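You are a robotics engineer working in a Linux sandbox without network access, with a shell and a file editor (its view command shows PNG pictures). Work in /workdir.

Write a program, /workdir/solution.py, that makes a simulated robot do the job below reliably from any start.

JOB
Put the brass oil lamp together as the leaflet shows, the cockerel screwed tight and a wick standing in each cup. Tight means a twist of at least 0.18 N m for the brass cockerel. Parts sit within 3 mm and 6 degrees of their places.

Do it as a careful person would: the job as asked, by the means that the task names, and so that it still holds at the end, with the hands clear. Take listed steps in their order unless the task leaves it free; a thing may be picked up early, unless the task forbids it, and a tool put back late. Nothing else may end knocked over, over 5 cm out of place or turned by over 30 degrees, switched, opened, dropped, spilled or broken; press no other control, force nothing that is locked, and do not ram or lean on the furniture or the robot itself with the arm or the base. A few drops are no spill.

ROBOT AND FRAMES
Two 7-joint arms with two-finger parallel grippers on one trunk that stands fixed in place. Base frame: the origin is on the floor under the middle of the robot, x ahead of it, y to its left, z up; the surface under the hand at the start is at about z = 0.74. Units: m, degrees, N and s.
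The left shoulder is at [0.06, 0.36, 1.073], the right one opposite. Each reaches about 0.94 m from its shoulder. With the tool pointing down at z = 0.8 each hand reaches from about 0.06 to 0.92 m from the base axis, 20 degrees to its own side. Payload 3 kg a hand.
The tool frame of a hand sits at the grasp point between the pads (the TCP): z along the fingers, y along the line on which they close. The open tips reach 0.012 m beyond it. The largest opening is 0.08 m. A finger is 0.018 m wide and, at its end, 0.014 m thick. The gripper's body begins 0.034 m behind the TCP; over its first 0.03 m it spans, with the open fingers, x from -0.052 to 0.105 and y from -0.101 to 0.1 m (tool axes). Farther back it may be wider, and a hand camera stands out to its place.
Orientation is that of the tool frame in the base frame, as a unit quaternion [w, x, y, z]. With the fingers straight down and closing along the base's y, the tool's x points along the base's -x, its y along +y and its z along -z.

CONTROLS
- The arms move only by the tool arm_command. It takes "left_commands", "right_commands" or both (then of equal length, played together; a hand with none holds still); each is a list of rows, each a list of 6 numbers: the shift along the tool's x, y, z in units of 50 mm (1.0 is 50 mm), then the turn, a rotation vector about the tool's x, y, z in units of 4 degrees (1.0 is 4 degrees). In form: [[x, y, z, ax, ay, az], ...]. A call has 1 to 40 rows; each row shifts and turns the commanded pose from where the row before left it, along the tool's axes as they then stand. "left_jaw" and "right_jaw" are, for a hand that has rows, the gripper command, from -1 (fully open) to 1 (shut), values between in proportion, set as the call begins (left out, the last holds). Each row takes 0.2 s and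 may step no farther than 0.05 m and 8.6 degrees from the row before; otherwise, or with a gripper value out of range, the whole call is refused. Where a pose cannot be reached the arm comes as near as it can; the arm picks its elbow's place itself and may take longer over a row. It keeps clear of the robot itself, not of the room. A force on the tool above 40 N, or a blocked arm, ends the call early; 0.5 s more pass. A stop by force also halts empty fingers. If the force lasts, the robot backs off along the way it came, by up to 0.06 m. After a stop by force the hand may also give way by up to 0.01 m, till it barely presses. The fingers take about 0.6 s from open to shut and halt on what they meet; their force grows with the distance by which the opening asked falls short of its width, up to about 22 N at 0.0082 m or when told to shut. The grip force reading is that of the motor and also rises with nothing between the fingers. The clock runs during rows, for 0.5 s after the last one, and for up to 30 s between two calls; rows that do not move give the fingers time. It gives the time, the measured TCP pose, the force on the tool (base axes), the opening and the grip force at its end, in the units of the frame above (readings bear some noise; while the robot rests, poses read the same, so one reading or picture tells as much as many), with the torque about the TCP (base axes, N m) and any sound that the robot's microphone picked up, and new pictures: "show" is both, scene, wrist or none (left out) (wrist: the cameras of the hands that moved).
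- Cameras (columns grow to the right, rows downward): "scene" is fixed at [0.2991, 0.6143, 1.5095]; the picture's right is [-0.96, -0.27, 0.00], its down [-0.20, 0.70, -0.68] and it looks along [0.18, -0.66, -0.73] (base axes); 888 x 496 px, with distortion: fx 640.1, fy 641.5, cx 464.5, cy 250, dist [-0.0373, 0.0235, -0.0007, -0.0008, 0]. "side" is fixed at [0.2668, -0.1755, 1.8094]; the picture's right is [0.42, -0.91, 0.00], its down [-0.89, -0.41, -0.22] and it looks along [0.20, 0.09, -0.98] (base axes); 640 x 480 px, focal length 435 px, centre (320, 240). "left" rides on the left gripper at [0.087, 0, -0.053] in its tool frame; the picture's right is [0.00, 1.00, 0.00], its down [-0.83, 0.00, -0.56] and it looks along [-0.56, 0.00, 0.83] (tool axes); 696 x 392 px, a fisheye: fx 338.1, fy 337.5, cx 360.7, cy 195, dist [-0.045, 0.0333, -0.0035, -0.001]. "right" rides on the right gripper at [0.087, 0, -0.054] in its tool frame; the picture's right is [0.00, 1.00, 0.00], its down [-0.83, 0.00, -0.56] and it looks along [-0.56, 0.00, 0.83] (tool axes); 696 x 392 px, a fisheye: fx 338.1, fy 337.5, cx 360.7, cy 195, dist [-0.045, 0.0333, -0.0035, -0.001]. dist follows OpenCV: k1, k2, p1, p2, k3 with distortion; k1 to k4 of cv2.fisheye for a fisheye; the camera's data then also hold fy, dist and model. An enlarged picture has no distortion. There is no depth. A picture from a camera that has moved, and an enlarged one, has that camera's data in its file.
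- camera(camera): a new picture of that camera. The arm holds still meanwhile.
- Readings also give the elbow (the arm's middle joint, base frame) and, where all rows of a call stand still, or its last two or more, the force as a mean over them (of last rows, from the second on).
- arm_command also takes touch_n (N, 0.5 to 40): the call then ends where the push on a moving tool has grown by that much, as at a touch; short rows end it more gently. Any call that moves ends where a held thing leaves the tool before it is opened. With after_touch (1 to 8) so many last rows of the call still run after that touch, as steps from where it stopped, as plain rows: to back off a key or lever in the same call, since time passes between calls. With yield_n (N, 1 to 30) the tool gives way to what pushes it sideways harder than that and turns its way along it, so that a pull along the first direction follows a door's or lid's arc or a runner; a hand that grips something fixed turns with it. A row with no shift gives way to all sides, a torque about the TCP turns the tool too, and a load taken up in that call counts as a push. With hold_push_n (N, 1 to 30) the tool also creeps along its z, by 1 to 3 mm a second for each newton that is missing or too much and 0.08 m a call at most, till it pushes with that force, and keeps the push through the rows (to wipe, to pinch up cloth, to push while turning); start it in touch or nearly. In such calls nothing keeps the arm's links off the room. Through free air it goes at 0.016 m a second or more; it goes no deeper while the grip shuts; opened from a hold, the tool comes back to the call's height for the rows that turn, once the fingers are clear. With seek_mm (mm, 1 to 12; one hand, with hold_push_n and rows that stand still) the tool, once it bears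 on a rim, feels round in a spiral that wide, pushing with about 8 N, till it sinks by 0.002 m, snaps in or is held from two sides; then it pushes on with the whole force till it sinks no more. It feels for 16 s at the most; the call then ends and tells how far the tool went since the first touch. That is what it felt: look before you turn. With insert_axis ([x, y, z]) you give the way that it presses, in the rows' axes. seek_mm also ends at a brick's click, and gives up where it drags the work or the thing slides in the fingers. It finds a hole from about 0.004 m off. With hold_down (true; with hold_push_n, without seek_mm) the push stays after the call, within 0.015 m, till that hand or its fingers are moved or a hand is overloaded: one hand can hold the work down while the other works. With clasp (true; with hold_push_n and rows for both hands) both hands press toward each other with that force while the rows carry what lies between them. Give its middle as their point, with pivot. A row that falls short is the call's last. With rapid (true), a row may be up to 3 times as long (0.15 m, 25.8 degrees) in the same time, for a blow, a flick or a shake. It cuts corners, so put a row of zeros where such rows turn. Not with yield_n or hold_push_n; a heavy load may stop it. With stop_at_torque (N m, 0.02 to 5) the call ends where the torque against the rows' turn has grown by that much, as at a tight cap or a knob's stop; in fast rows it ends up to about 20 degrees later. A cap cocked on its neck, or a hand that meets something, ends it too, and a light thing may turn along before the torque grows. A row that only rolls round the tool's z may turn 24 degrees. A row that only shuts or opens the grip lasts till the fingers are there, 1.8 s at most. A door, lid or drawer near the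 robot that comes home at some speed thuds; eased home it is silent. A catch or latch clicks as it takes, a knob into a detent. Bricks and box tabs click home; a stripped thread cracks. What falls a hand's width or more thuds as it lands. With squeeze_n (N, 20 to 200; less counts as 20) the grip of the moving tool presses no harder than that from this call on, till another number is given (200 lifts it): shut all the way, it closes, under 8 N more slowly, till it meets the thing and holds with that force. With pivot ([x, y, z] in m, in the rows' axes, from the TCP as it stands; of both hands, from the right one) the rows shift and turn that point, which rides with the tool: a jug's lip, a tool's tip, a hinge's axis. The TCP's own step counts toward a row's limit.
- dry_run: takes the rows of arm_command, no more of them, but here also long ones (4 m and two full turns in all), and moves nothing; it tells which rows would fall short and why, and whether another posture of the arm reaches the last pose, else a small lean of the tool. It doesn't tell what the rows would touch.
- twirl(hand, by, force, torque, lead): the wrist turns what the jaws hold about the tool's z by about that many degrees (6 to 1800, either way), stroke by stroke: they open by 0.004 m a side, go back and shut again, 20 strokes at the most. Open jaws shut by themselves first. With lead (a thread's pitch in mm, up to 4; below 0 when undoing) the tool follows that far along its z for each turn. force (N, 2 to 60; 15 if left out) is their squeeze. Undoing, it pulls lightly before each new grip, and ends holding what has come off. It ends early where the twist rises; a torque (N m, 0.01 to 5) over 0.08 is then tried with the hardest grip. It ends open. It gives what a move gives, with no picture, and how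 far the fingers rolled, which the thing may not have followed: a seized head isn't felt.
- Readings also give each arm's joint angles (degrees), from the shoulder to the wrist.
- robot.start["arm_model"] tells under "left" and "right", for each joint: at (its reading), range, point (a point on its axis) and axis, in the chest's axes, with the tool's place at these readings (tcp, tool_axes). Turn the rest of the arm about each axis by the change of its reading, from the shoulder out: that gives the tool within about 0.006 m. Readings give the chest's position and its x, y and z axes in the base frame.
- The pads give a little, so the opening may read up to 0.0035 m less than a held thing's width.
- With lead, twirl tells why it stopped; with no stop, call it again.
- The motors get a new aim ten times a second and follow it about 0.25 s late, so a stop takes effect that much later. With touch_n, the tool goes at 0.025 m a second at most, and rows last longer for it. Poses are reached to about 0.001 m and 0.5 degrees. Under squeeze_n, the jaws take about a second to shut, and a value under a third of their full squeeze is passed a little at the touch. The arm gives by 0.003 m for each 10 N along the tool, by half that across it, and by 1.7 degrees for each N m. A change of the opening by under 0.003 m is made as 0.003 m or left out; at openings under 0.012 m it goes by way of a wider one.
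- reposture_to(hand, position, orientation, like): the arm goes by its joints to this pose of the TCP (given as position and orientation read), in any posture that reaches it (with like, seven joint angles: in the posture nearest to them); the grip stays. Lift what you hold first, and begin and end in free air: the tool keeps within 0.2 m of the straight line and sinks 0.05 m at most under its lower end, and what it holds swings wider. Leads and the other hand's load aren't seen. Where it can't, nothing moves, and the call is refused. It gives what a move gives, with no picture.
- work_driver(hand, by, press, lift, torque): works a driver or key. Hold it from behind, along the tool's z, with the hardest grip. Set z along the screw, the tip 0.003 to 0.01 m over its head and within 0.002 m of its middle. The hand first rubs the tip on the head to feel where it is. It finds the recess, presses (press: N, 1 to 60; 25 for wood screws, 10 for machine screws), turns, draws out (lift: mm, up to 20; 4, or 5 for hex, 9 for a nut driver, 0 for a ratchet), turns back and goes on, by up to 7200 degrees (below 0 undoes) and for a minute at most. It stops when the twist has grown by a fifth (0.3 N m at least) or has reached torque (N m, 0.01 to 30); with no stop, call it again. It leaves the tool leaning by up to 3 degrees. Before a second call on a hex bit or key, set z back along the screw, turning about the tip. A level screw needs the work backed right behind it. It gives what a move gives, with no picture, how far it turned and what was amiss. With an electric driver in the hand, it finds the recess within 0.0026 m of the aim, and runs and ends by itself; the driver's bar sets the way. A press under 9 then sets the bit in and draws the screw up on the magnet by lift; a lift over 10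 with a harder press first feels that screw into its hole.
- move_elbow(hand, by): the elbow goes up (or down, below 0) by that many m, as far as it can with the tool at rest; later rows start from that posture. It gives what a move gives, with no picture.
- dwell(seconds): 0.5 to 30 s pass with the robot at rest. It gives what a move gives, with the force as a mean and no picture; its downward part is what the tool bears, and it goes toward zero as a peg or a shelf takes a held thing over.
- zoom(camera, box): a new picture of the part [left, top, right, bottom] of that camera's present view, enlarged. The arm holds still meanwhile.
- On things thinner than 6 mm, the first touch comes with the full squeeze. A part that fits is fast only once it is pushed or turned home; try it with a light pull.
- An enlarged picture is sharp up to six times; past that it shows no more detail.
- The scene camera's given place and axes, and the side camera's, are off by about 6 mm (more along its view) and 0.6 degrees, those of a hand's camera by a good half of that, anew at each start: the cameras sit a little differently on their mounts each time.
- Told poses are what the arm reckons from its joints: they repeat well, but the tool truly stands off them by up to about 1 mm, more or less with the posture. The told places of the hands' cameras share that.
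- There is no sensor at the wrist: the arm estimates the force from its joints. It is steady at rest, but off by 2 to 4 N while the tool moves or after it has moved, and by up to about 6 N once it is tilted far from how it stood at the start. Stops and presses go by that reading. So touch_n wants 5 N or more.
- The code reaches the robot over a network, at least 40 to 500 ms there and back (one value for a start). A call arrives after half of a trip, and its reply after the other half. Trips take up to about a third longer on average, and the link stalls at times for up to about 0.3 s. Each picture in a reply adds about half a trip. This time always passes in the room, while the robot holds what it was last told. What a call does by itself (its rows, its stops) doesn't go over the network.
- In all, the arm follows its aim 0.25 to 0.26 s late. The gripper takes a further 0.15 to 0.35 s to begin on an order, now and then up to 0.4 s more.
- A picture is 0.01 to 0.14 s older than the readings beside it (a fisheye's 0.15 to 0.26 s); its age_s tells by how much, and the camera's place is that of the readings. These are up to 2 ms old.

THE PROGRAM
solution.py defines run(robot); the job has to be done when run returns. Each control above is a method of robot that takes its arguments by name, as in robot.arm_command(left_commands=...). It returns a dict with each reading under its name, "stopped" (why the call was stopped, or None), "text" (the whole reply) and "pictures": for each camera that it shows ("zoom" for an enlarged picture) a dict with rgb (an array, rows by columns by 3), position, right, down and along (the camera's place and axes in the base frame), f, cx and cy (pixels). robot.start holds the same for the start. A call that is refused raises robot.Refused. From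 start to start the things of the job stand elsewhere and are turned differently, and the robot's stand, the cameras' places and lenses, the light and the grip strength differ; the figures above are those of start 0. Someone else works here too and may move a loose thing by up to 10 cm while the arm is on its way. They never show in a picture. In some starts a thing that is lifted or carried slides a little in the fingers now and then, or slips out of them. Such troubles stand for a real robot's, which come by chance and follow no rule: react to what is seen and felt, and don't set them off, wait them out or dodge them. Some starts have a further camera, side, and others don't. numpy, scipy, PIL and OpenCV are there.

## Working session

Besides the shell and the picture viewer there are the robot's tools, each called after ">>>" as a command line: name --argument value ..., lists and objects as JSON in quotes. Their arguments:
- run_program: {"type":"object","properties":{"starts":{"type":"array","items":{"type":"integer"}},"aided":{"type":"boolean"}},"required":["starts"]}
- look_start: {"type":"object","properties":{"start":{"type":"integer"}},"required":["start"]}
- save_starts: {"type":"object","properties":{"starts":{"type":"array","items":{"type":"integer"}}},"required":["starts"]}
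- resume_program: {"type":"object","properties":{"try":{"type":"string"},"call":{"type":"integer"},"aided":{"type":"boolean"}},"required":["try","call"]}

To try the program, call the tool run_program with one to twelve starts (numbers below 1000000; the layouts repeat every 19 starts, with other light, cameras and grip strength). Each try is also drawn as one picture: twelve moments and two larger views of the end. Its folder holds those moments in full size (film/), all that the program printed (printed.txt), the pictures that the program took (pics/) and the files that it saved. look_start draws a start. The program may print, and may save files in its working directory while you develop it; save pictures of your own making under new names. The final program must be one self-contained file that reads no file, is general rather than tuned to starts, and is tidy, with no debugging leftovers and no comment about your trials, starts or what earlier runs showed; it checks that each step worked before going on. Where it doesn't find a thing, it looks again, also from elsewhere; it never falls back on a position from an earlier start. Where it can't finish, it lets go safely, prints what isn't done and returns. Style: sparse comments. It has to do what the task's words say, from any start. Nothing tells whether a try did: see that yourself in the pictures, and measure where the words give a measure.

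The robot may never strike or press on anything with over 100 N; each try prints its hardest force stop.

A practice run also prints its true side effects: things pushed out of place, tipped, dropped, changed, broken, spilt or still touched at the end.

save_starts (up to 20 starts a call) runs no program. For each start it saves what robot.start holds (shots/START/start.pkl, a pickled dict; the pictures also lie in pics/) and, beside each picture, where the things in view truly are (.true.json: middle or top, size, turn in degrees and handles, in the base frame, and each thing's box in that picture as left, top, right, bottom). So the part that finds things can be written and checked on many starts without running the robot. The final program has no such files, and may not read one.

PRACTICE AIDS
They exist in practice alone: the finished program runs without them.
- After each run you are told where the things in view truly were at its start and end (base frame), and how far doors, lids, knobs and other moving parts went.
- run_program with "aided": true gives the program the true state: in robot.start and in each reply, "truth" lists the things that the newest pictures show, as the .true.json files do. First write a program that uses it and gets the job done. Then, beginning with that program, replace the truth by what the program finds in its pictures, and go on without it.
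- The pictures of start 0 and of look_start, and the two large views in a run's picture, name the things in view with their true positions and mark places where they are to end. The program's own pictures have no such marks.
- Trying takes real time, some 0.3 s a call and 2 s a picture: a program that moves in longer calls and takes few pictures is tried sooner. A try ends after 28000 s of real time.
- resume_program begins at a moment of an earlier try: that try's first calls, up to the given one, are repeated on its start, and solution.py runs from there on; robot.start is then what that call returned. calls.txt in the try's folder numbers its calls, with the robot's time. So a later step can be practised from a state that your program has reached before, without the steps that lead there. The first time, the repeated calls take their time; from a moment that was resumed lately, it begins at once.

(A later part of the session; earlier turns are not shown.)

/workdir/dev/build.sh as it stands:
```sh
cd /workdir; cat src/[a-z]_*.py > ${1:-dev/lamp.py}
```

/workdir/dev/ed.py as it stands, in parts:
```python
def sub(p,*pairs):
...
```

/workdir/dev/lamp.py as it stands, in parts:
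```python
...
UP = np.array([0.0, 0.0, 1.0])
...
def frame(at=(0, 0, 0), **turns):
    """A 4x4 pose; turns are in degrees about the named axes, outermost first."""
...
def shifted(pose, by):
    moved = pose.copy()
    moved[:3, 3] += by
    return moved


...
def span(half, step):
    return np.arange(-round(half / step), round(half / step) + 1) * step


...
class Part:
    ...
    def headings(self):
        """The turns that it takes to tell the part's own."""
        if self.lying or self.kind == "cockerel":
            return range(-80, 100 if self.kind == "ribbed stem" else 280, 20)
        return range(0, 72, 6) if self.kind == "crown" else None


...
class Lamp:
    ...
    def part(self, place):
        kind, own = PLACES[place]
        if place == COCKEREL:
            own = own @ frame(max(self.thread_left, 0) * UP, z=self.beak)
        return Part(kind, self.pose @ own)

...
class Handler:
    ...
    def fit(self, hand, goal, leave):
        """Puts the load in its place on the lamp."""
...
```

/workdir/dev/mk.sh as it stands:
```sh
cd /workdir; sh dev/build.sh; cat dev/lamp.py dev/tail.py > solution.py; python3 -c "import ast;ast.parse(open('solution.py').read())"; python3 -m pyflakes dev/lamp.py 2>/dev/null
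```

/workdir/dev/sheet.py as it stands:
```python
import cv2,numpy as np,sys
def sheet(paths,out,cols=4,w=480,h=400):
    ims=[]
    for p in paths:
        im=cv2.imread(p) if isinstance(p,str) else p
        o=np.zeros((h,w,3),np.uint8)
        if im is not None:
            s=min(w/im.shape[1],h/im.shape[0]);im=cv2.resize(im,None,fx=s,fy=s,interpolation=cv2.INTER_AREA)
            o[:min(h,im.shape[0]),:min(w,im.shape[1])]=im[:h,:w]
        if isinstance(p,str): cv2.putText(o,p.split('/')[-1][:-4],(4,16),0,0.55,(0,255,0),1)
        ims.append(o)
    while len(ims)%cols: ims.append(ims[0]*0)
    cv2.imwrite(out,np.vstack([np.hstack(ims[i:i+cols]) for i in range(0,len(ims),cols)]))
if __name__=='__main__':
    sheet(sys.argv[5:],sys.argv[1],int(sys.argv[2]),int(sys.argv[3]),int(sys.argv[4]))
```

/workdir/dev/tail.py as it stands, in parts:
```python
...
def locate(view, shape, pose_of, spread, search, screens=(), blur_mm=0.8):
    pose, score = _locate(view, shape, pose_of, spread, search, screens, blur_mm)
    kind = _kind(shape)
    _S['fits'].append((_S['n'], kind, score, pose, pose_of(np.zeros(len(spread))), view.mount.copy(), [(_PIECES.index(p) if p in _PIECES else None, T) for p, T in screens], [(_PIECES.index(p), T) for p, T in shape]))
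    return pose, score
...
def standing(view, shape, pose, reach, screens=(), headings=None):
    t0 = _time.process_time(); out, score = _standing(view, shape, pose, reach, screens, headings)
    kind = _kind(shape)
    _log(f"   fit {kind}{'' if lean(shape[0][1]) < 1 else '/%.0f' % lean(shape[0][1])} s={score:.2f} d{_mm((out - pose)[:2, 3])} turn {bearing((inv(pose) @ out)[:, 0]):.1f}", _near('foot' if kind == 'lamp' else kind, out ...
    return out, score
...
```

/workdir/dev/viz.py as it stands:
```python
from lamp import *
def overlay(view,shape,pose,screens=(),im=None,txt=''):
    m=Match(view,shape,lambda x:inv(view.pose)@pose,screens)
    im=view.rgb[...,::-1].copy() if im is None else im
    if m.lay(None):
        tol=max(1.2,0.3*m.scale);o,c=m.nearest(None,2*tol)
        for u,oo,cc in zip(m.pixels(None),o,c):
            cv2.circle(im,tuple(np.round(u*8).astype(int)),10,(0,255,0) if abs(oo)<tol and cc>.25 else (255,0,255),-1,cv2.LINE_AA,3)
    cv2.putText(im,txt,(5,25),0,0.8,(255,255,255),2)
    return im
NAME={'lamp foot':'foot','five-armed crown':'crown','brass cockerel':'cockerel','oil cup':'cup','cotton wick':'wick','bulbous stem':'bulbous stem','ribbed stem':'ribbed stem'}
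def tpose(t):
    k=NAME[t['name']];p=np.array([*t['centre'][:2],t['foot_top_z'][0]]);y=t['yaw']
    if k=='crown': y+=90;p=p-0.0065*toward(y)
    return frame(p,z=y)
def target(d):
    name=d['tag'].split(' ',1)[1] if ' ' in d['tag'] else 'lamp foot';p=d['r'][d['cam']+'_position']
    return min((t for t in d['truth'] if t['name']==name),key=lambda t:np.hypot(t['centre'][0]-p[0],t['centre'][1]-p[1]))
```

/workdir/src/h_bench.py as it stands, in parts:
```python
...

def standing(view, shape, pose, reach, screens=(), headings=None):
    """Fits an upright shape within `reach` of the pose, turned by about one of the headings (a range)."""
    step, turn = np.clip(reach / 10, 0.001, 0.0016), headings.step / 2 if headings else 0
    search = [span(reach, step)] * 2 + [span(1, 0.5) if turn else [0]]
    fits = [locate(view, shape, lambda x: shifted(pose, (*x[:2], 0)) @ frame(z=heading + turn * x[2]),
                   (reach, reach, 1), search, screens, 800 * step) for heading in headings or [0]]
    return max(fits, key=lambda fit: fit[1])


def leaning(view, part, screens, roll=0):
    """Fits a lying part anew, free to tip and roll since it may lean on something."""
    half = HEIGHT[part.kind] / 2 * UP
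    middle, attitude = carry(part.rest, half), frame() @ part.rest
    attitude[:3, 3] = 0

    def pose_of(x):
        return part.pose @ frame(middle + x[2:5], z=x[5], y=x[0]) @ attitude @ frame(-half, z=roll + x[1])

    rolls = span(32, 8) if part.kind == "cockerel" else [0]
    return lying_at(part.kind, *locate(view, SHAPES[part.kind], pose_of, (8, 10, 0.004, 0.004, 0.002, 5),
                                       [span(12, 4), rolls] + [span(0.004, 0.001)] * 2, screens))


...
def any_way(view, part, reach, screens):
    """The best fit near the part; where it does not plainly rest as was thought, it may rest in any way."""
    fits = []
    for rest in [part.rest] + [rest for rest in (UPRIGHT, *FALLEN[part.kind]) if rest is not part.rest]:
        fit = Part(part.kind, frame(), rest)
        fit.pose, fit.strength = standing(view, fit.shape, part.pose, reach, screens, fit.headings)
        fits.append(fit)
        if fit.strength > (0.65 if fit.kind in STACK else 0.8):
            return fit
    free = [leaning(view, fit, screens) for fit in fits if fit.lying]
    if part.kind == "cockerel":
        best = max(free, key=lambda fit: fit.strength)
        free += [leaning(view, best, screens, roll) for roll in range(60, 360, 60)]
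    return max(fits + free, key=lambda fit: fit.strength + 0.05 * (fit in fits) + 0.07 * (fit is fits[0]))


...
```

```bash
cd /workdir && cat src/f_arms.py src/b_shapes.py
```

```text
# ---------------------------------------------------------------- moving and looking

TRAVEL, LOOKOUT = 1.07, 1.045
PARKED = {hand: tool_at((0.33, 0.56 * side, 1.10), 0) for hand, side in SIDE.items()}
EASY_JOINTS = [0, 0, 0, 120, 0, 60, 0]
STILL = [0.0] * 6


class Setback(Exception):
    """A step did not go as planned."""


def overhead(hand, tool):
    """The tool at travelling height, drawn toward the shoulder as far as the arm needs."""
    high = shifted(tool, max(TRAVEL - tool[2, 3], 0) * UP)
    posture = Posture(hand, high)
    return shifted(high, 1.05 * min(STRETCH[1] - 0.03 - posture.stretch, 0) * toward(posture.outward))


def leg(hand, start, end):
    """Poses a row apart from start to end, turning the way round that the wrist allows."""
    turn = Posture(hand, end).yaw - Posture(hand, start).yaw
    rest = Rotation.from_matrix((inv(start) @ frame(z=-turn) @ end)[:3, :3]).as_rotvec()
    way = end[:3, 3] - start[:3, 3]
    count = int(max(norm(way) / 0.045, np.hypot(turn, np.degrees(norm(rest))) / 7.8)) + 1
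    poses = []
    for share in np.arange(1, count + 1) / count:
        poses.append(frame(z=turn * share) @ start @ twist([0, 0, 0, *(rest * share)]))
        poses[-1][:3, 3] = start[:3, 3] + way * share
    return poses


def route(hand, start, end):
    across = leg(hand, overhead(hand, start), overhead(hand, end))
    return [overhead(hand, pose) for pose in (start, *across[4:-2:5], end)] + [end]


def rows_through(poses):
    steps = [inv(a) @ b for a, b in zip(poses, poses[1:])]
    return [np.r_[step[:3, 3] / 0.05, Rotation.from_matrix(step[:3, :3]).as_rotvec(degrees=True) / 4].tolist()
            for step in steps]


class Arms:
    def __init__(self, robot):
        self.robot, self.now = robot, robot.start
        self.mount = {hand: np.zeros(6) for hand in HANDS}
        self.camera = {}
        self.loads = {}  # by hand: the part that it carries, in the tool's frame

    def tool(self, hand):
        pose = frame(self.now[f"{hand}_position"])
        pose[:3, :3] = Rotation.from_quat(np.roll(self.now[f"{hand}_orientation"], -1)).as_matrix()
        return pose

    def gap(self, hand):
        return self.now[f"{hand}_finger_gap"]

    def torque(self, hand):
        return self.now[f"{hand}_moment"][2]

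    def in_the_way(self, hand):
        """What of its own the hand's camera sees."""
        load = self.loads.get(hand)
        return placed(fingers(self.gap(hand)) + (load.shape if load else []), self.tool(hand))

    def play(self, rows, gap=None, **options):
        """Plays each hand's rows and lets the arms settle; False if something stopped them."""
        count = max(map(len, rows.values())) + 1
        if gap is not None:
            options.update({f"{hand}_jaw": float(np.clip(1 - gap / 0.04, -1, 1)) for hand in rows})
        for first in range(0, count, 40):
            self.now = self.robot.arm_command(**options, **{
                f"{hand}_commands": (own + [STILL] * count)[:count][first:first + 40] for hand, own in rows.items()})
            if self.now["stopped"]:
                return False
        return True

    def rows(self, hand, stops):
        poses = [self.tool(hand)]
        for stop in stops:
            poses += leg(hand, poses[-1], stop)
        return rows_through(poses)

    def reach(self, hand, *stops, within=0.002, touch=7):
        """Goes slowly through the stops; False if it ends short of the last, at a touch or at the arm's limit."""
        untouched = self.play({hand: self.rows(hand, stops)}, touch_n=touch)
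        return mismatch(self.tool(hand), stops[-1])[0] < (0.006 if untouched else within)

    def go(self, hand, *stops, **options):
        if not self.play({hand: self.rows(hand, stops)}, **options):
            raise Setback(self.now["stopped"])
        if not alike(self.tool(hand), stops[-1], 0.012, 4):
            raise Setback(f"the {hand} arm fell short")

    def go_both(self, ends):
        if not self.play({hand: self.rows(hand, route(hand, self.tool(hand), end)) for hand, end in ends.items()}):
            raise Setback(self.now["stopped"])

    def jaws(self, hand, gap):
        self.play({hand: []}, gap)

    def park(self, hand):
        if apart(self.tool(hand), PARKED[hand]) > 0.02:
            self.go(hand, *route(hand, self.tool(hand), PARKED[hand]))

    def make_way(self, hand):
        self.park(HANDS[hand == "left"])

    def travel(self, hand, end, gap=None):
        self.make_way(hand)
        self.go(hand, *route(hand, self.tool(hand), end)[:-1], gap=gap)
        sideways = toward(Posture(hand, self.tool(hand)).outward + 90)
        if abs((self.now[f"{hand}_elbow"] - SHOULDER[hand]) @ sideways) > 0.06:
            self.now = self.robot.move_elbow(hand=hand, by=0.3)
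        self.go(hand, end)

    def reaches(self, hand, stops):
        poses = [self.tool(hand), *route(hand, self.tool(hand), stops[0]), *stops[1:]]
        return "fall short" not in self.robot.dry_run(**{f"{hand}_commands": rows_through(poses)})["text"]

    def unwind(self, hand):
        """Gives an arm that has run into a joint's end an easy posture, high over the table."""
        x, y = self.tool(hand)[:2, 3]
        end = overhead(hand, tool_at((x, y, TRAVEL + 0.08), bearing(self.tool(hand)[:3, 3] - SHOULDER[hand])))
        self.now = self.robot.reposture_to(hand=hand, position=end[:3, 3].tolist(), like=EASY_JOINTS,
                                           orientation=np.roll(Rotation.from_matrix(end[:3, :3]).as_quat(), 1).tolist())

    def look(self, hand):
        self.now = self.now | self.robot.camera(camera=hand)
        view = View(self.now["pictures"][hand], self.mount[hand])
        self.camera[hand] = view, inv(self.tool(hand)) @ view.told
        return view

    def eye(self, hand, tool):
        return tool @ self.camera[hand][1] @ twist(self.mount[hand])

    def zoom(self, hand, shape, margin):
        view, points = self.camera[hand][0], corners_of(shape)
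        points = np.vstack([points + margin * toward(side) for side in range(0, 360, 90)])
        pixels = view.lens(carry(inv(self.eye(hand, self.tool(hand))), points))
        size = np.array(view.rgb.shape[1::-1])
        low, high = np.clip([pixels.min(0) - 6, pixels.max(0) + 6], 0, size)
        half = np.clip((high - low).max() / 2, 58, size[1] / 2 - 1)
        middle = np.clip((low + high) / 2, half, size - half)
        box = [int(v) for v in (*(middle - half), *(middle + half))]
        self.now = self.now | self.robot.zoom(camera=hand, box=box)
        return View(self.now["pictures"]["zoom"], self.mount[hand])

    def viewpoints(self, hand, point, tilts):
        """Poses high over the table from which the hand's camera faces the point, in the order of their roll."""
        poses = {}
        for yaw, tilt in itertools.product(range(0, 360, 15), tilts):
            tool = tool_at(LOOKOUT * UP, yaw, tilt)
            way, eye = self.eye(hand, tool)[:3, 2:].T
            tool = shifted(tool, point - eye - way * (point - eye)[2] / way[2])
            posture = Posture(hand, tool)
            if posture.roll_spare > 20 and STRETCH[0] + 0.06 < posture.stretch < STRETCH[1] - 0.025:
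                poses.setdefault(yaw, tool)
        return sorted(poses.values(), key=lambda tool: Posture(hand, tool).yaw)
# ---------------------------------------------------------------- shapes

class Piece:
    """A solid made from an anticlockwise polygon (mm); corners sharper than `crease` show as edges."""
    CELL = 0.00025

    def __init__(self, polygon, crease=25):
        self.corners = np.array(polygon, float) / 1000
        self.sides = np.roll(self.corners, -1, 0) - self.corners
        self.normals = unit(self.sides[:, ::-1] * [1, -1])
        self.sharp = (self.normals * np.roll(self.normals, 1, 0)).sum(1) < np.cos(np.radians(crease))
        self.outline = np.vstack([np.linspace(a, a + d, int(norm(d) / 0.005) + 1, endpoint=False)
                                  for a, d in zip(self.corners, self.sides)])

    def fill(self, corners):
        self.origin = corners.min(0) - 0.001
        cells = np.round((corners - self.origin) / self.CELL).astype(np.int32)
        grid = np.zeros(cells.max(0)[::-1] + 4, np.uint8)
        self.grid = cv2.erode(cv2.fillPoly(grid, [cells], 1), np.ones((5, 5), np.uint8)) > 0

    def covers(self, a, b):
        col = np.clip((a - self.origin[0]) / self.CELL + 0.5, 0, self.grid.shape[1] - 1).astype(int)
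        row = np.clip((b - self.origin[1]) / self.CELL + 0.5, 0, self.grid.shape[0] - 1).astype(int)
        return self.grid[row, col]

    def hides(self, points, eye):
        way = unit(eye - points)
        along = ((self.middle - points) * way).sum(1)
        chord = self.radius ** 2 - ((self.middle - points) ** 2).sum(1) + along ** 2
        half = np.sqrt(np.maximum(chord, 0))
        near = (chord > 0) & (along + half > 0)
        steps = np.linspace(np.maximum(along - half, 0)[near], (along + half)[near], 16 + int(self.radius / 0.0009)).T
        hidden = np.zeros(len(points), bool)
        hidden[near] = self.holds(points[near, None] + steps[..., None] * way[near, None]).any(1)
        return hidden


def dotted(a, b, spacing=0.0012):
    count = int(np.clip(norm(b - a) / spacing, 1, 40))
    return a + (np.arange(count)[:, None] + 0.5) / count * (b - a), np.tile(unit(b - a), (count, 1))


class Round(Piece):
    """The polygon, as (radius, height), turned about z."""

    def __init__(self, polygon, crease=25):
        super().__init__(polygon, crease)
        r, z = self.corners.T
        self.fill(np.c_[np.where(r > 0, r, -0.002), z])
        self.middle = UP * (z.min() + z.max()) / 2
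        self.radius = np.hypot(r, z - self.middle[2]).max()
        turn = np.linspace(0, 2 * np.pi, 20, endpoint=False)
        rims = [np.c_[a * np.cos(turn), a * np.sin(turn), b + 0 * turn] for a, b in self.corners]
        self.facets = [np.vstack([rims[i - 1], rims[i]]) for i in range(len(r)) if r[i - 1] + r[i] > 0]
        self.skin = np.array([a * toward(t) + b * UP for a, b in self.outline
                              for t in np.linspace(0, 360, int(a / 0.001) + 1, endpoint=False)])

    def holds(self, p):
        return self.covers(np.hypot(p[..., 0], p[..., 1]), p[..., 2])

    def edges(self, eye):
        out, azimuth = np.hypot(*eye[:2]) + 1e-9, np.arctan2(eye[1], eye[0])
        for i, (r, z) in enumerate(self.corners):
            if r > 0:
                turn = np.linspace(0, 2 * np.pi, int(np.clip(r / 0.0002, 16, 110)), endpoint=False)
                sight = np.c_[out * np.cos(turn - azimuth) - r, eye[2] - z + 0 * turn]
                before, after = sight @ self.normals[i - 1] > 0, sight @ self.normals[i] > 0
                turn = turn[(before != after) | (self.sharp[i] & after)]
                cos, sin = np.cos(turn), np.sin(turn)
                yield np.c_[r * cos, r * sin, z + 0 * turn], np.c_[-sin, cos, 0 * turn]
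            (nr, nz), (dr, dz) = self.normals[i], self.sides[i]
            if r + dr > 0 and abs(nr * r - nz * (eye[2] - z)) < abs(nr) * out:
                spread = np.arccos((nr * r - nz * (eye[2] - z)) / (nr * out))
                for way in (toward(np.degrees(azimuth + spread)), toward(np.degrees(azimuth - spread))):
                    yield dotted(r * way + z * UP, (r + dr) * way + (z + dz) * UP)


class Slab(Piece):
    """The polygon, as (x, z), drawn out along y."""

    def __init__(self, polygon, thickness, crease=25):
        super().__init__(polygon, crease)
        self.fill(self.corners)
        self.half = np.array([0, thickness / 2000, 0])
        self.flat = np.insert(self.corners, 1, 0, axis=1)
        self.middle = (self.flat.min(0) + self.flat.max(0)) / 2
        self.radius = norm(self.flat + self.half - self.middle, axis=1).max()
        self.facets = [self.flat + self.half, self.flat - self.half]
        self.facets += [np.array([a + self.half, b + self.half, b - self.half, a - self.half])
                        for a, b in zip(self.flat, np.roll(self.flat, 1, 0))]
        self.skin = np.vstack([np.insert(self.outline, 1, y, axis=1) for y in (self.half[1], -self.half[1])])

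    def holds(self, p):
        return (np.abs(p[..., 1]) < self.half[1] - 0.0004) & self.covers(p[..., 0], p[..., 2])

    def edges(self, eye):
        facing = ((eye[[0, 2]] - self.corners) * self.normals).sum(1) > 0
        for i, (a, b) in enumerate(zip(self.flat, np.roll(self.flat, -1, 0))):
            for side in (self.half, -self.half):
                if facing[i] or (eye - side) @ side > 0:
                    yield dotted(a + side, b + side)
            if facing[i] != facing[i - 1] or (facing[i] and self.sharp[i]):
                yield dotted(a + self.half, a - self.half)


def placed(shape, pose):
    """A shape is a list of (piece, pose)."""
    return [(piece, pose @ own) for piece, own in shape]


def skin_of(shape):
    return np.vstack([np.empty((0, 3))] + [carry(pose, piece.skin) for piece, pose in shape])


def visible_edges(shape, eye, screens=()):
    """Points and directions of the shape's edges that neither it nor the screens hide from the eye."""
    points, ways = [], []
    for piece, pose in shape:
        for p, w in piece.edges(carry(inv(pose), eye)):
            points.append(carry(pose, p))
            ways.append(w @ pose[:3, :3].T)
    points, ways = np.vstack(points), np.vstack(ways)
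    for piece, pose in [*shape, *screens]:
        back = inv(pose)
        shown = ~piece.hides(carry(back, points), carry(back, eye))
        points, ways = points[shown], ways[shown]
    return points, ways


RING_RADIUS = 0.066
RINGS = [frame(z=72 * i) @ frame((RING_RADIUS, 0, 0)) for i in range(5)]
RING = Round([(10.4, 0), (15.5, 0), (15.5, 6), (12, 6), (10.4, 4.4)])
SPOKE = Slab([(13, 1), (51, 1), (51, 5), (13, 5)], 7)
COCKEREL_PLATE = [
    (3.5, 20), (2.5, 27.5), (10, 30.7), (14.7, 37.5), (15.3, 45), (15.6, 53), (17, 54), (16.3, 57), (21.5, 59),
    (16.5, 61.8), (17.3, 64.6), (15, 64.3), (13.5, 67.8), (11.8, 65.2), (9, 66.6), (8.8, 61.5), (6, 50.5),
    (2, 46.3), (-4.5, 47.5), (-8, 53.5), (-12.5, 60.4), (-18.6, 61.3), (-22.6, 57.8), (-19, 57), (-23.2, 50.8),
    (-18.3, 50.5), (-22.3, 43.3), (-17.3, 44.5), (-18.7, 36.5), (-13, 38.5), (-8.5, 31), (-2.3, 27.5), (-3.3, 20)]


def whole(*pieces):
    return [(piece, frame()) for piece in pieces]


# The ribbed stem's ends differ only by this countersink in its underside.
SINK = whole(Round([(5.7, 0), (5.9, 0), (5.8, 0.1)]))
SHAPES = {
    "foot": whole(Round([(0, 0), (66, 0), (66, 5), (60, 8), (59, 13), (46, 22), (26.5, 29.5), (15, 38),
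                         (18.5, 42.5), (16, 50), (0, 50)], 40),
                  Round([(0, 50), (4, 50), (4, 171), (0, 171)]),
                  Round([(0, 171), (4, 171), (4, 181), (3, 182.3), (0, 182.3)])),
    "bulbous stem": whole(Round([(4.4, 0), (15, 0), (15, 4), (11, 7.5), (16, 11), (20, 16), (22, 22), (21.5, 28),
                                 (18, 35), (13.5, 42), (10.3, 47), (10, 50), (14, 52), (14, 56), (4.4, 56)])),
    "crown": whole(Round([(4.4, 0), (14, 0), (14, 22), (4.4, 22)]))
    + [(RING, ring) for ring in RINGS] + [(SPOKE, frame(z=72 * i)) for i in range(5)],
    "ribbed stem": whole(Round([(4.4, 0), (13.5, 0), (13.5, 4), (10.5, 8.5), (13.2, 12.5), (10.5, 16.5), (13.2, 20.5),
                                (10.5, 24.5), (13.2, 28.5), (10.5, 32.5), (13.5, 38), (13.5, 42), (4.4, 42)], 40)),
    "cockerel": whole(Round([(0, 0), (15, 0), (15, 13.3), (12, 17.5), (4, 21), (0, 21)]), Slab(COCKEREL_PLATE, 8)),
    "cup": whole(Round([(0, 0), (9.7, 0), (9.7, 7), (16, 7), (21.5, 11.5), (22, 15), (22, 22), (20.5, 22), (19.5, 14.5),
                        (12, 11), (0, 11)], 50)),
    "wick": whole(Round([(0, 0), (6, 0), (9, 3), (9, 10.5), (7, 13.5), (3.4, 17), (3, 28), (1, 34),
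                         (0, 34)], 100)),
}
```

```bash
cd /workdir && cat dev/closebench.py dev/show.py; ls runs | tr '\n' ' ' | fold -w 200 | tail -12
```

```text
from show import *
import re,time,lamp
def cases():
    out=[]
    for f in sorted(glob.glob('/workdir/runs/021_start*/log.txt')):
        run=f.split('/')[-2];FF=fits(run);seen=set()
        for l in open(f):
            m=re.match(r'\[(\d+) .*close_look -> ([a-z ]+) r([\d.]+) from [\d.]+/(\d+) \(([-\d.]+),([-\d.]+)\) (\S+) err\(([-\d. ]+)\) tilt(\d+)',l)
            if not m: continue
            n,kind,r=int(m[1]),m[2],float(m[3]);C=[F for F in FF if F[0]==n]
            if not C: continue
            best=max(C,key=lambda F:F[2]);at=np.array([float(m[5]),float(m[6])])
            e=np.array(m[8].split(),float)[:2]/1000
            if m[7]=='None': true=at-e
            else:
                sh=inv(SHAPES[kind][0][1]);own=best[3]@best[7][0][1]@sh;true=carry(own,HEIGHT[kind]/2*UP)[:2]-e if kind!='crown' else own[:2,3]-e
            tilt=int(m[9]);d=norm(true-at)
            if tilt==0 and d<.025 and (r<.015 and n%7): continue
            key=(kind,round(at[0],2),round(at[1],2),r);k=sum(1 for s in seen if s[:4]==key);seen.add(key+(n,))
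            if k<3: out.append((run,n,kind,r,at,true,tilt if d<.035 else -1,int(m[4]),C[0]))
    return out
def one(c):
    run,n,kind,r,at,true,tilt,l0,F=c
    view,_,_,screens=unpack(run,F)
    rest=min([UPRIGHT]+FALLEN[kind],key=lambda T:abs(lean(T)-l0))
    t=time.process_time();p=any_way(view,Part(kind,frame((*at,TABLE)),rest),r*REACH,screens)
    return run[9:],n,kind,r,tilt,round(lean(p.rest)),p.strength,norm(p.pose[:2,3]-true)*1000,time.process_time()-t
REACH=1
if __name__=='__main__':
    from multiprocessing import Pool
    import collections
    C=[c for c in cases() if len(sys.argv)<2 or any(c[2].startswith(a) for a in sys.argv[1:])];D=collections.defaultdict(list)
    with Pool(2) as P:
        for run,n,kind,r,tilt,l,s,d,t in P.imap(one,C): D[kind[:4],tilt].append((s,f"{s:.2f}"[1:]+(f"/{l}" if l!=tilt and tilt>=0 else '')+(f"!{d:.0f}mm[{run}:{n}]" if d>3 and tilt>=0 else ''),t))
    for k in sorted(D): print(k,'%.1fs'%np.mean([v[2] for v in D[k]]),*[v[1] for v in sorted(D[k])][(-6 if k[1]<0 else 0):][:16])
"""show.py run call[:idx] ... -> dev/a.jpg overlay of best fit at that call"""
import sys,pickle,json,glob
sys.path.insert(0,'/workdir/dev')
from viz import *
from sheet import sheet
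PIECES=list({id(p): p for v in SHAPES.values() for p, _ in v}.values())
def picture(run,n):
    calls=[int(l.split()[0]) for l in open(f'/workdir/runs/{run}/calls.txt') if l.split()[-1] in ('zoom','camera')]
    files=sorted((f for f in glob.glob(f'/workdir/runs/{run}/pics/*.png') if '/000_' not in f),key=lambda f:int(f.split('/')[-1].split('_')[0]))
    f=files[calls.index(n)]
    d=json.load(open(f[:-3]+'json'));d['rgb']=cv2.imread(f)[...,::-1].copy();return d
def fits(run): return pickle.load(open(f'/workdir/runs/{run}/fits.pkl','rb'))
def unpack(run,F):
    n,kind,score,pose,pose0,mount,scr,shape=F[:8]
    return View(picture(run,n),mount),[(PIECES[i],T) for i,T in shape],pose,[(PIECES[i],T) for i,T in scr if i is not None]
if __name__=='__main__':
    ims=[];run=None
    for a in sys.argv[1:]:
        if 'start' in a: run=a;FF=fits(run);continue
        n,*k=a.split(':');C=[F for F in FF if F[0]==int(n) and (not k or F[1].startswith(k[0]))]
        if not C: ims.append(picture(run,int(n))['rgb'][...,::-1].copy());continue
        F=max(C,key=lambda F:F[2]);ims.append(overlay(*unpack(run,F),txt=f'{n} {F[1]} {F[2]:.2f}'))
    sheet(ims,'/workdir/dev/a.jpg',min(len(ims),3),520,520)
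002_start0 003_start0 004_start0 005_start0 006_start0 007_start0 008_start0 008_start13 008_start14 008_start15 008_start2 008_start4 008_start7 008_start9 009_start0 010_start0 010_start2 011_start1
 011_start13 011_start15 011_start3 011_start4 011_start5 011_start7 011_start9 012_start1 013_start10 013_start11 013_start12 013_start13 013_start15 013_start16 013_start17 013_start18 013_start6 01
3_start7 013_start8 013_start9 014_start11 014_start13 014_start17 014_start19 014_start20 014_start21 014_start22 014_start23 014_start24 014_start33 014_start7 014_start9 015_start38 015_start39 015
_start40 015_start41 015_start42 015_start43 015_start44 015_start45 015_start46 015_start47 015_start48 015_start49 016_start57 016_start58 016_start59 016_start60 016_start61 016_start62 016_start63
 016_start64 016_start65 016_start66 016_start67 016_start68 017_start76 017_start77 017_start79 017_start82 018_start88 018_start89 018_start90 018_start91 018_start92 018_start93 018_start94 018_sta
rt95 018_start96 018_start97 018_start98 018_start99 019_start65 019_start67 019_start68 019_start91 019_start98 020_start67 021_start100 021_start101 021_start102 021_start103 021_start104 021_start1
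05 021_start106 021_start107 022_start104 
```

```bash
cd /workdir && export OMP_NUM_THREADS=1 && sh dev/build.sh && cd dev && (time timeout 280 python3 closebench.py cup wick cock) 2>&1 | cut -c1-260 > /tmp/before.txt; cd .. && cp -r src dev/src_021 && python3 - <<'E'
import sys; sys.path.insert(0,'dev')
from ed import sub
sub('src/h_bench.py',
(('def standing(','def leaning('),'''def standing(view, shape, pose, reach, screens=(), headings=None, depth_error=1e-5):
    """Fits an upright shape within `reach` of the pose, turned by about one of the headings (a range)."""
    step, turn = np.clip(reach / 10, 0.001, 0.0016), headings.step / 2 if headings else 0
    search = [span(reach, step)] * 2 + [span(1, 0.5) if turn else [0]]
    fits = [locate(view, shape, lambda x: shifted(pose, x[[0, 1, 3]]) @ frame(z=heading + turn * x[2]),
                   (reach, reach, 1, depth_error), search, screens, 800 * step) for heading in headings or [0]]
    best, score = max(fits, key=lambda fit: fit[1])
    return shifted(best, (pose - best)[2, 3] * UP), score


'''),
('standing(view, fit.shape, part.pose, reach, screens, fit.headings)','standing(view, fit.shape, part.pose, reach, screens, fit.headings, 0.003)'))
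E
sed -i 's/^def standing(view, shape, pose, reach, screens=(), headings=None):/def standing(view, shape, pose, reach, screens=(), headings=None, depth_error=1e-5):/; s/_standing(view, shape, pose, reach, screens, headings)$/_standing(view, shape, pose, reach, screens, headings, depth_error)/' dev/tail.py; grep -n "standing" dev/tail.py; sh dev/build.sh && cd dev && (time timeout 280 python3 closebench.py cup wick cock) 2>&1 | cut -c1-260 > /tmp/after.txt; cat /tmp/before.txt; echo; cat /tmp/after.txt
```

```text
50:_standing = standing
51:def standing(view, shape, pose, reach, screens=(), headings=None, depth_error=1e-5):
52:    t0 = _time.process_time(); out, score = _standing(view, shape, pose, reach, screens, headings, depth_error)
('cock', 0) 2.4s .77
('cock', 75) 20.9s .31/102!6mm[102:326] .33/102!7mm[102:277] .43/89 .45/102!8mm[102:237] .53!4mm[102:375] .63/76 .64
('cock', 91) 20.2s .53/92 .69/92
('cock', 102) 17.4s .56 .57 .61 .62 .62 .64 .65 .69 .70 .72 .73 .73
('cup', 0) 0.1s .85 .86 .87 .87 .95 .96 .96
('cup', 15) 4.0s .45/0 .52/51!9mm[102:478] .52/18
('cup', 180) 2.1s .65!4mm[105:535] .73 .79 .80 .81 .82 .83 .85 .87
('wick', -1) 3.5s .31 .39 .41
('wick', 0) 0.1s .85 .94 .96 .99!4mm[106:623] .99 .99 .99 .00
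('wick', 64) 3.5s .68/90 .71/88 .74/108!5mm[106:252] .75/94
('wick', 108) 2.0s .71 .74 .75 .76 .76 .76 .78 .79 .79 .81 .82 .82 .83!19mm[104:763] .87 .88 .88

real	4m23.860s
user	8m33.351s
sys	0m7.983s

('cock', 0) 2.3s .80
('cock', 75) 20.8s .28/102!8mm[102:375] .31/102!8mm[102:277] .31/102!7mm[102:326] .32/102!8mm[102:369] .41/89 .45/102!9mm[102:237] .48
('cock', 91) 19.4s .54/92 .72/92
('cock', 102) 14.7s .57 .58 .59 .62 .63 .64 .67 .69 .70 .71 .72 .72
('cup', 0) 0.1s .86 .91 .92 .93 .93 .93 .95
('cup', 15) 3.9s .46/0 .47/18 .49/0
('cup', 180) 1.9s .76 .77 .77 .78 .81 .81 .82 .85 .88
('wick', -1) 3.3s .34 .39 .40
('wick', 0) 0.1s .91 .97 .98 .98 .99 .00 .00 .00
('wick', 64) 3.5s .69/90 .70/90 .73/90 .75/108!4mm[106:252]
('wick', 108) 1.9s .72 .75 .75 .75 .76 .77 .77 .80 .82 .82 .83 .84 .87 .87 .92 .92

real	4m4.143s
user	7m54.343s
sys	0m7.370s
```

```bash
cd /workdir && export OMP_NUM_THREADS=1 && sh dev/mk.sh && python3 dev/lint.py; grep -n "_DROP = " solution.py
```

```text
2123:_DROP = {}
```

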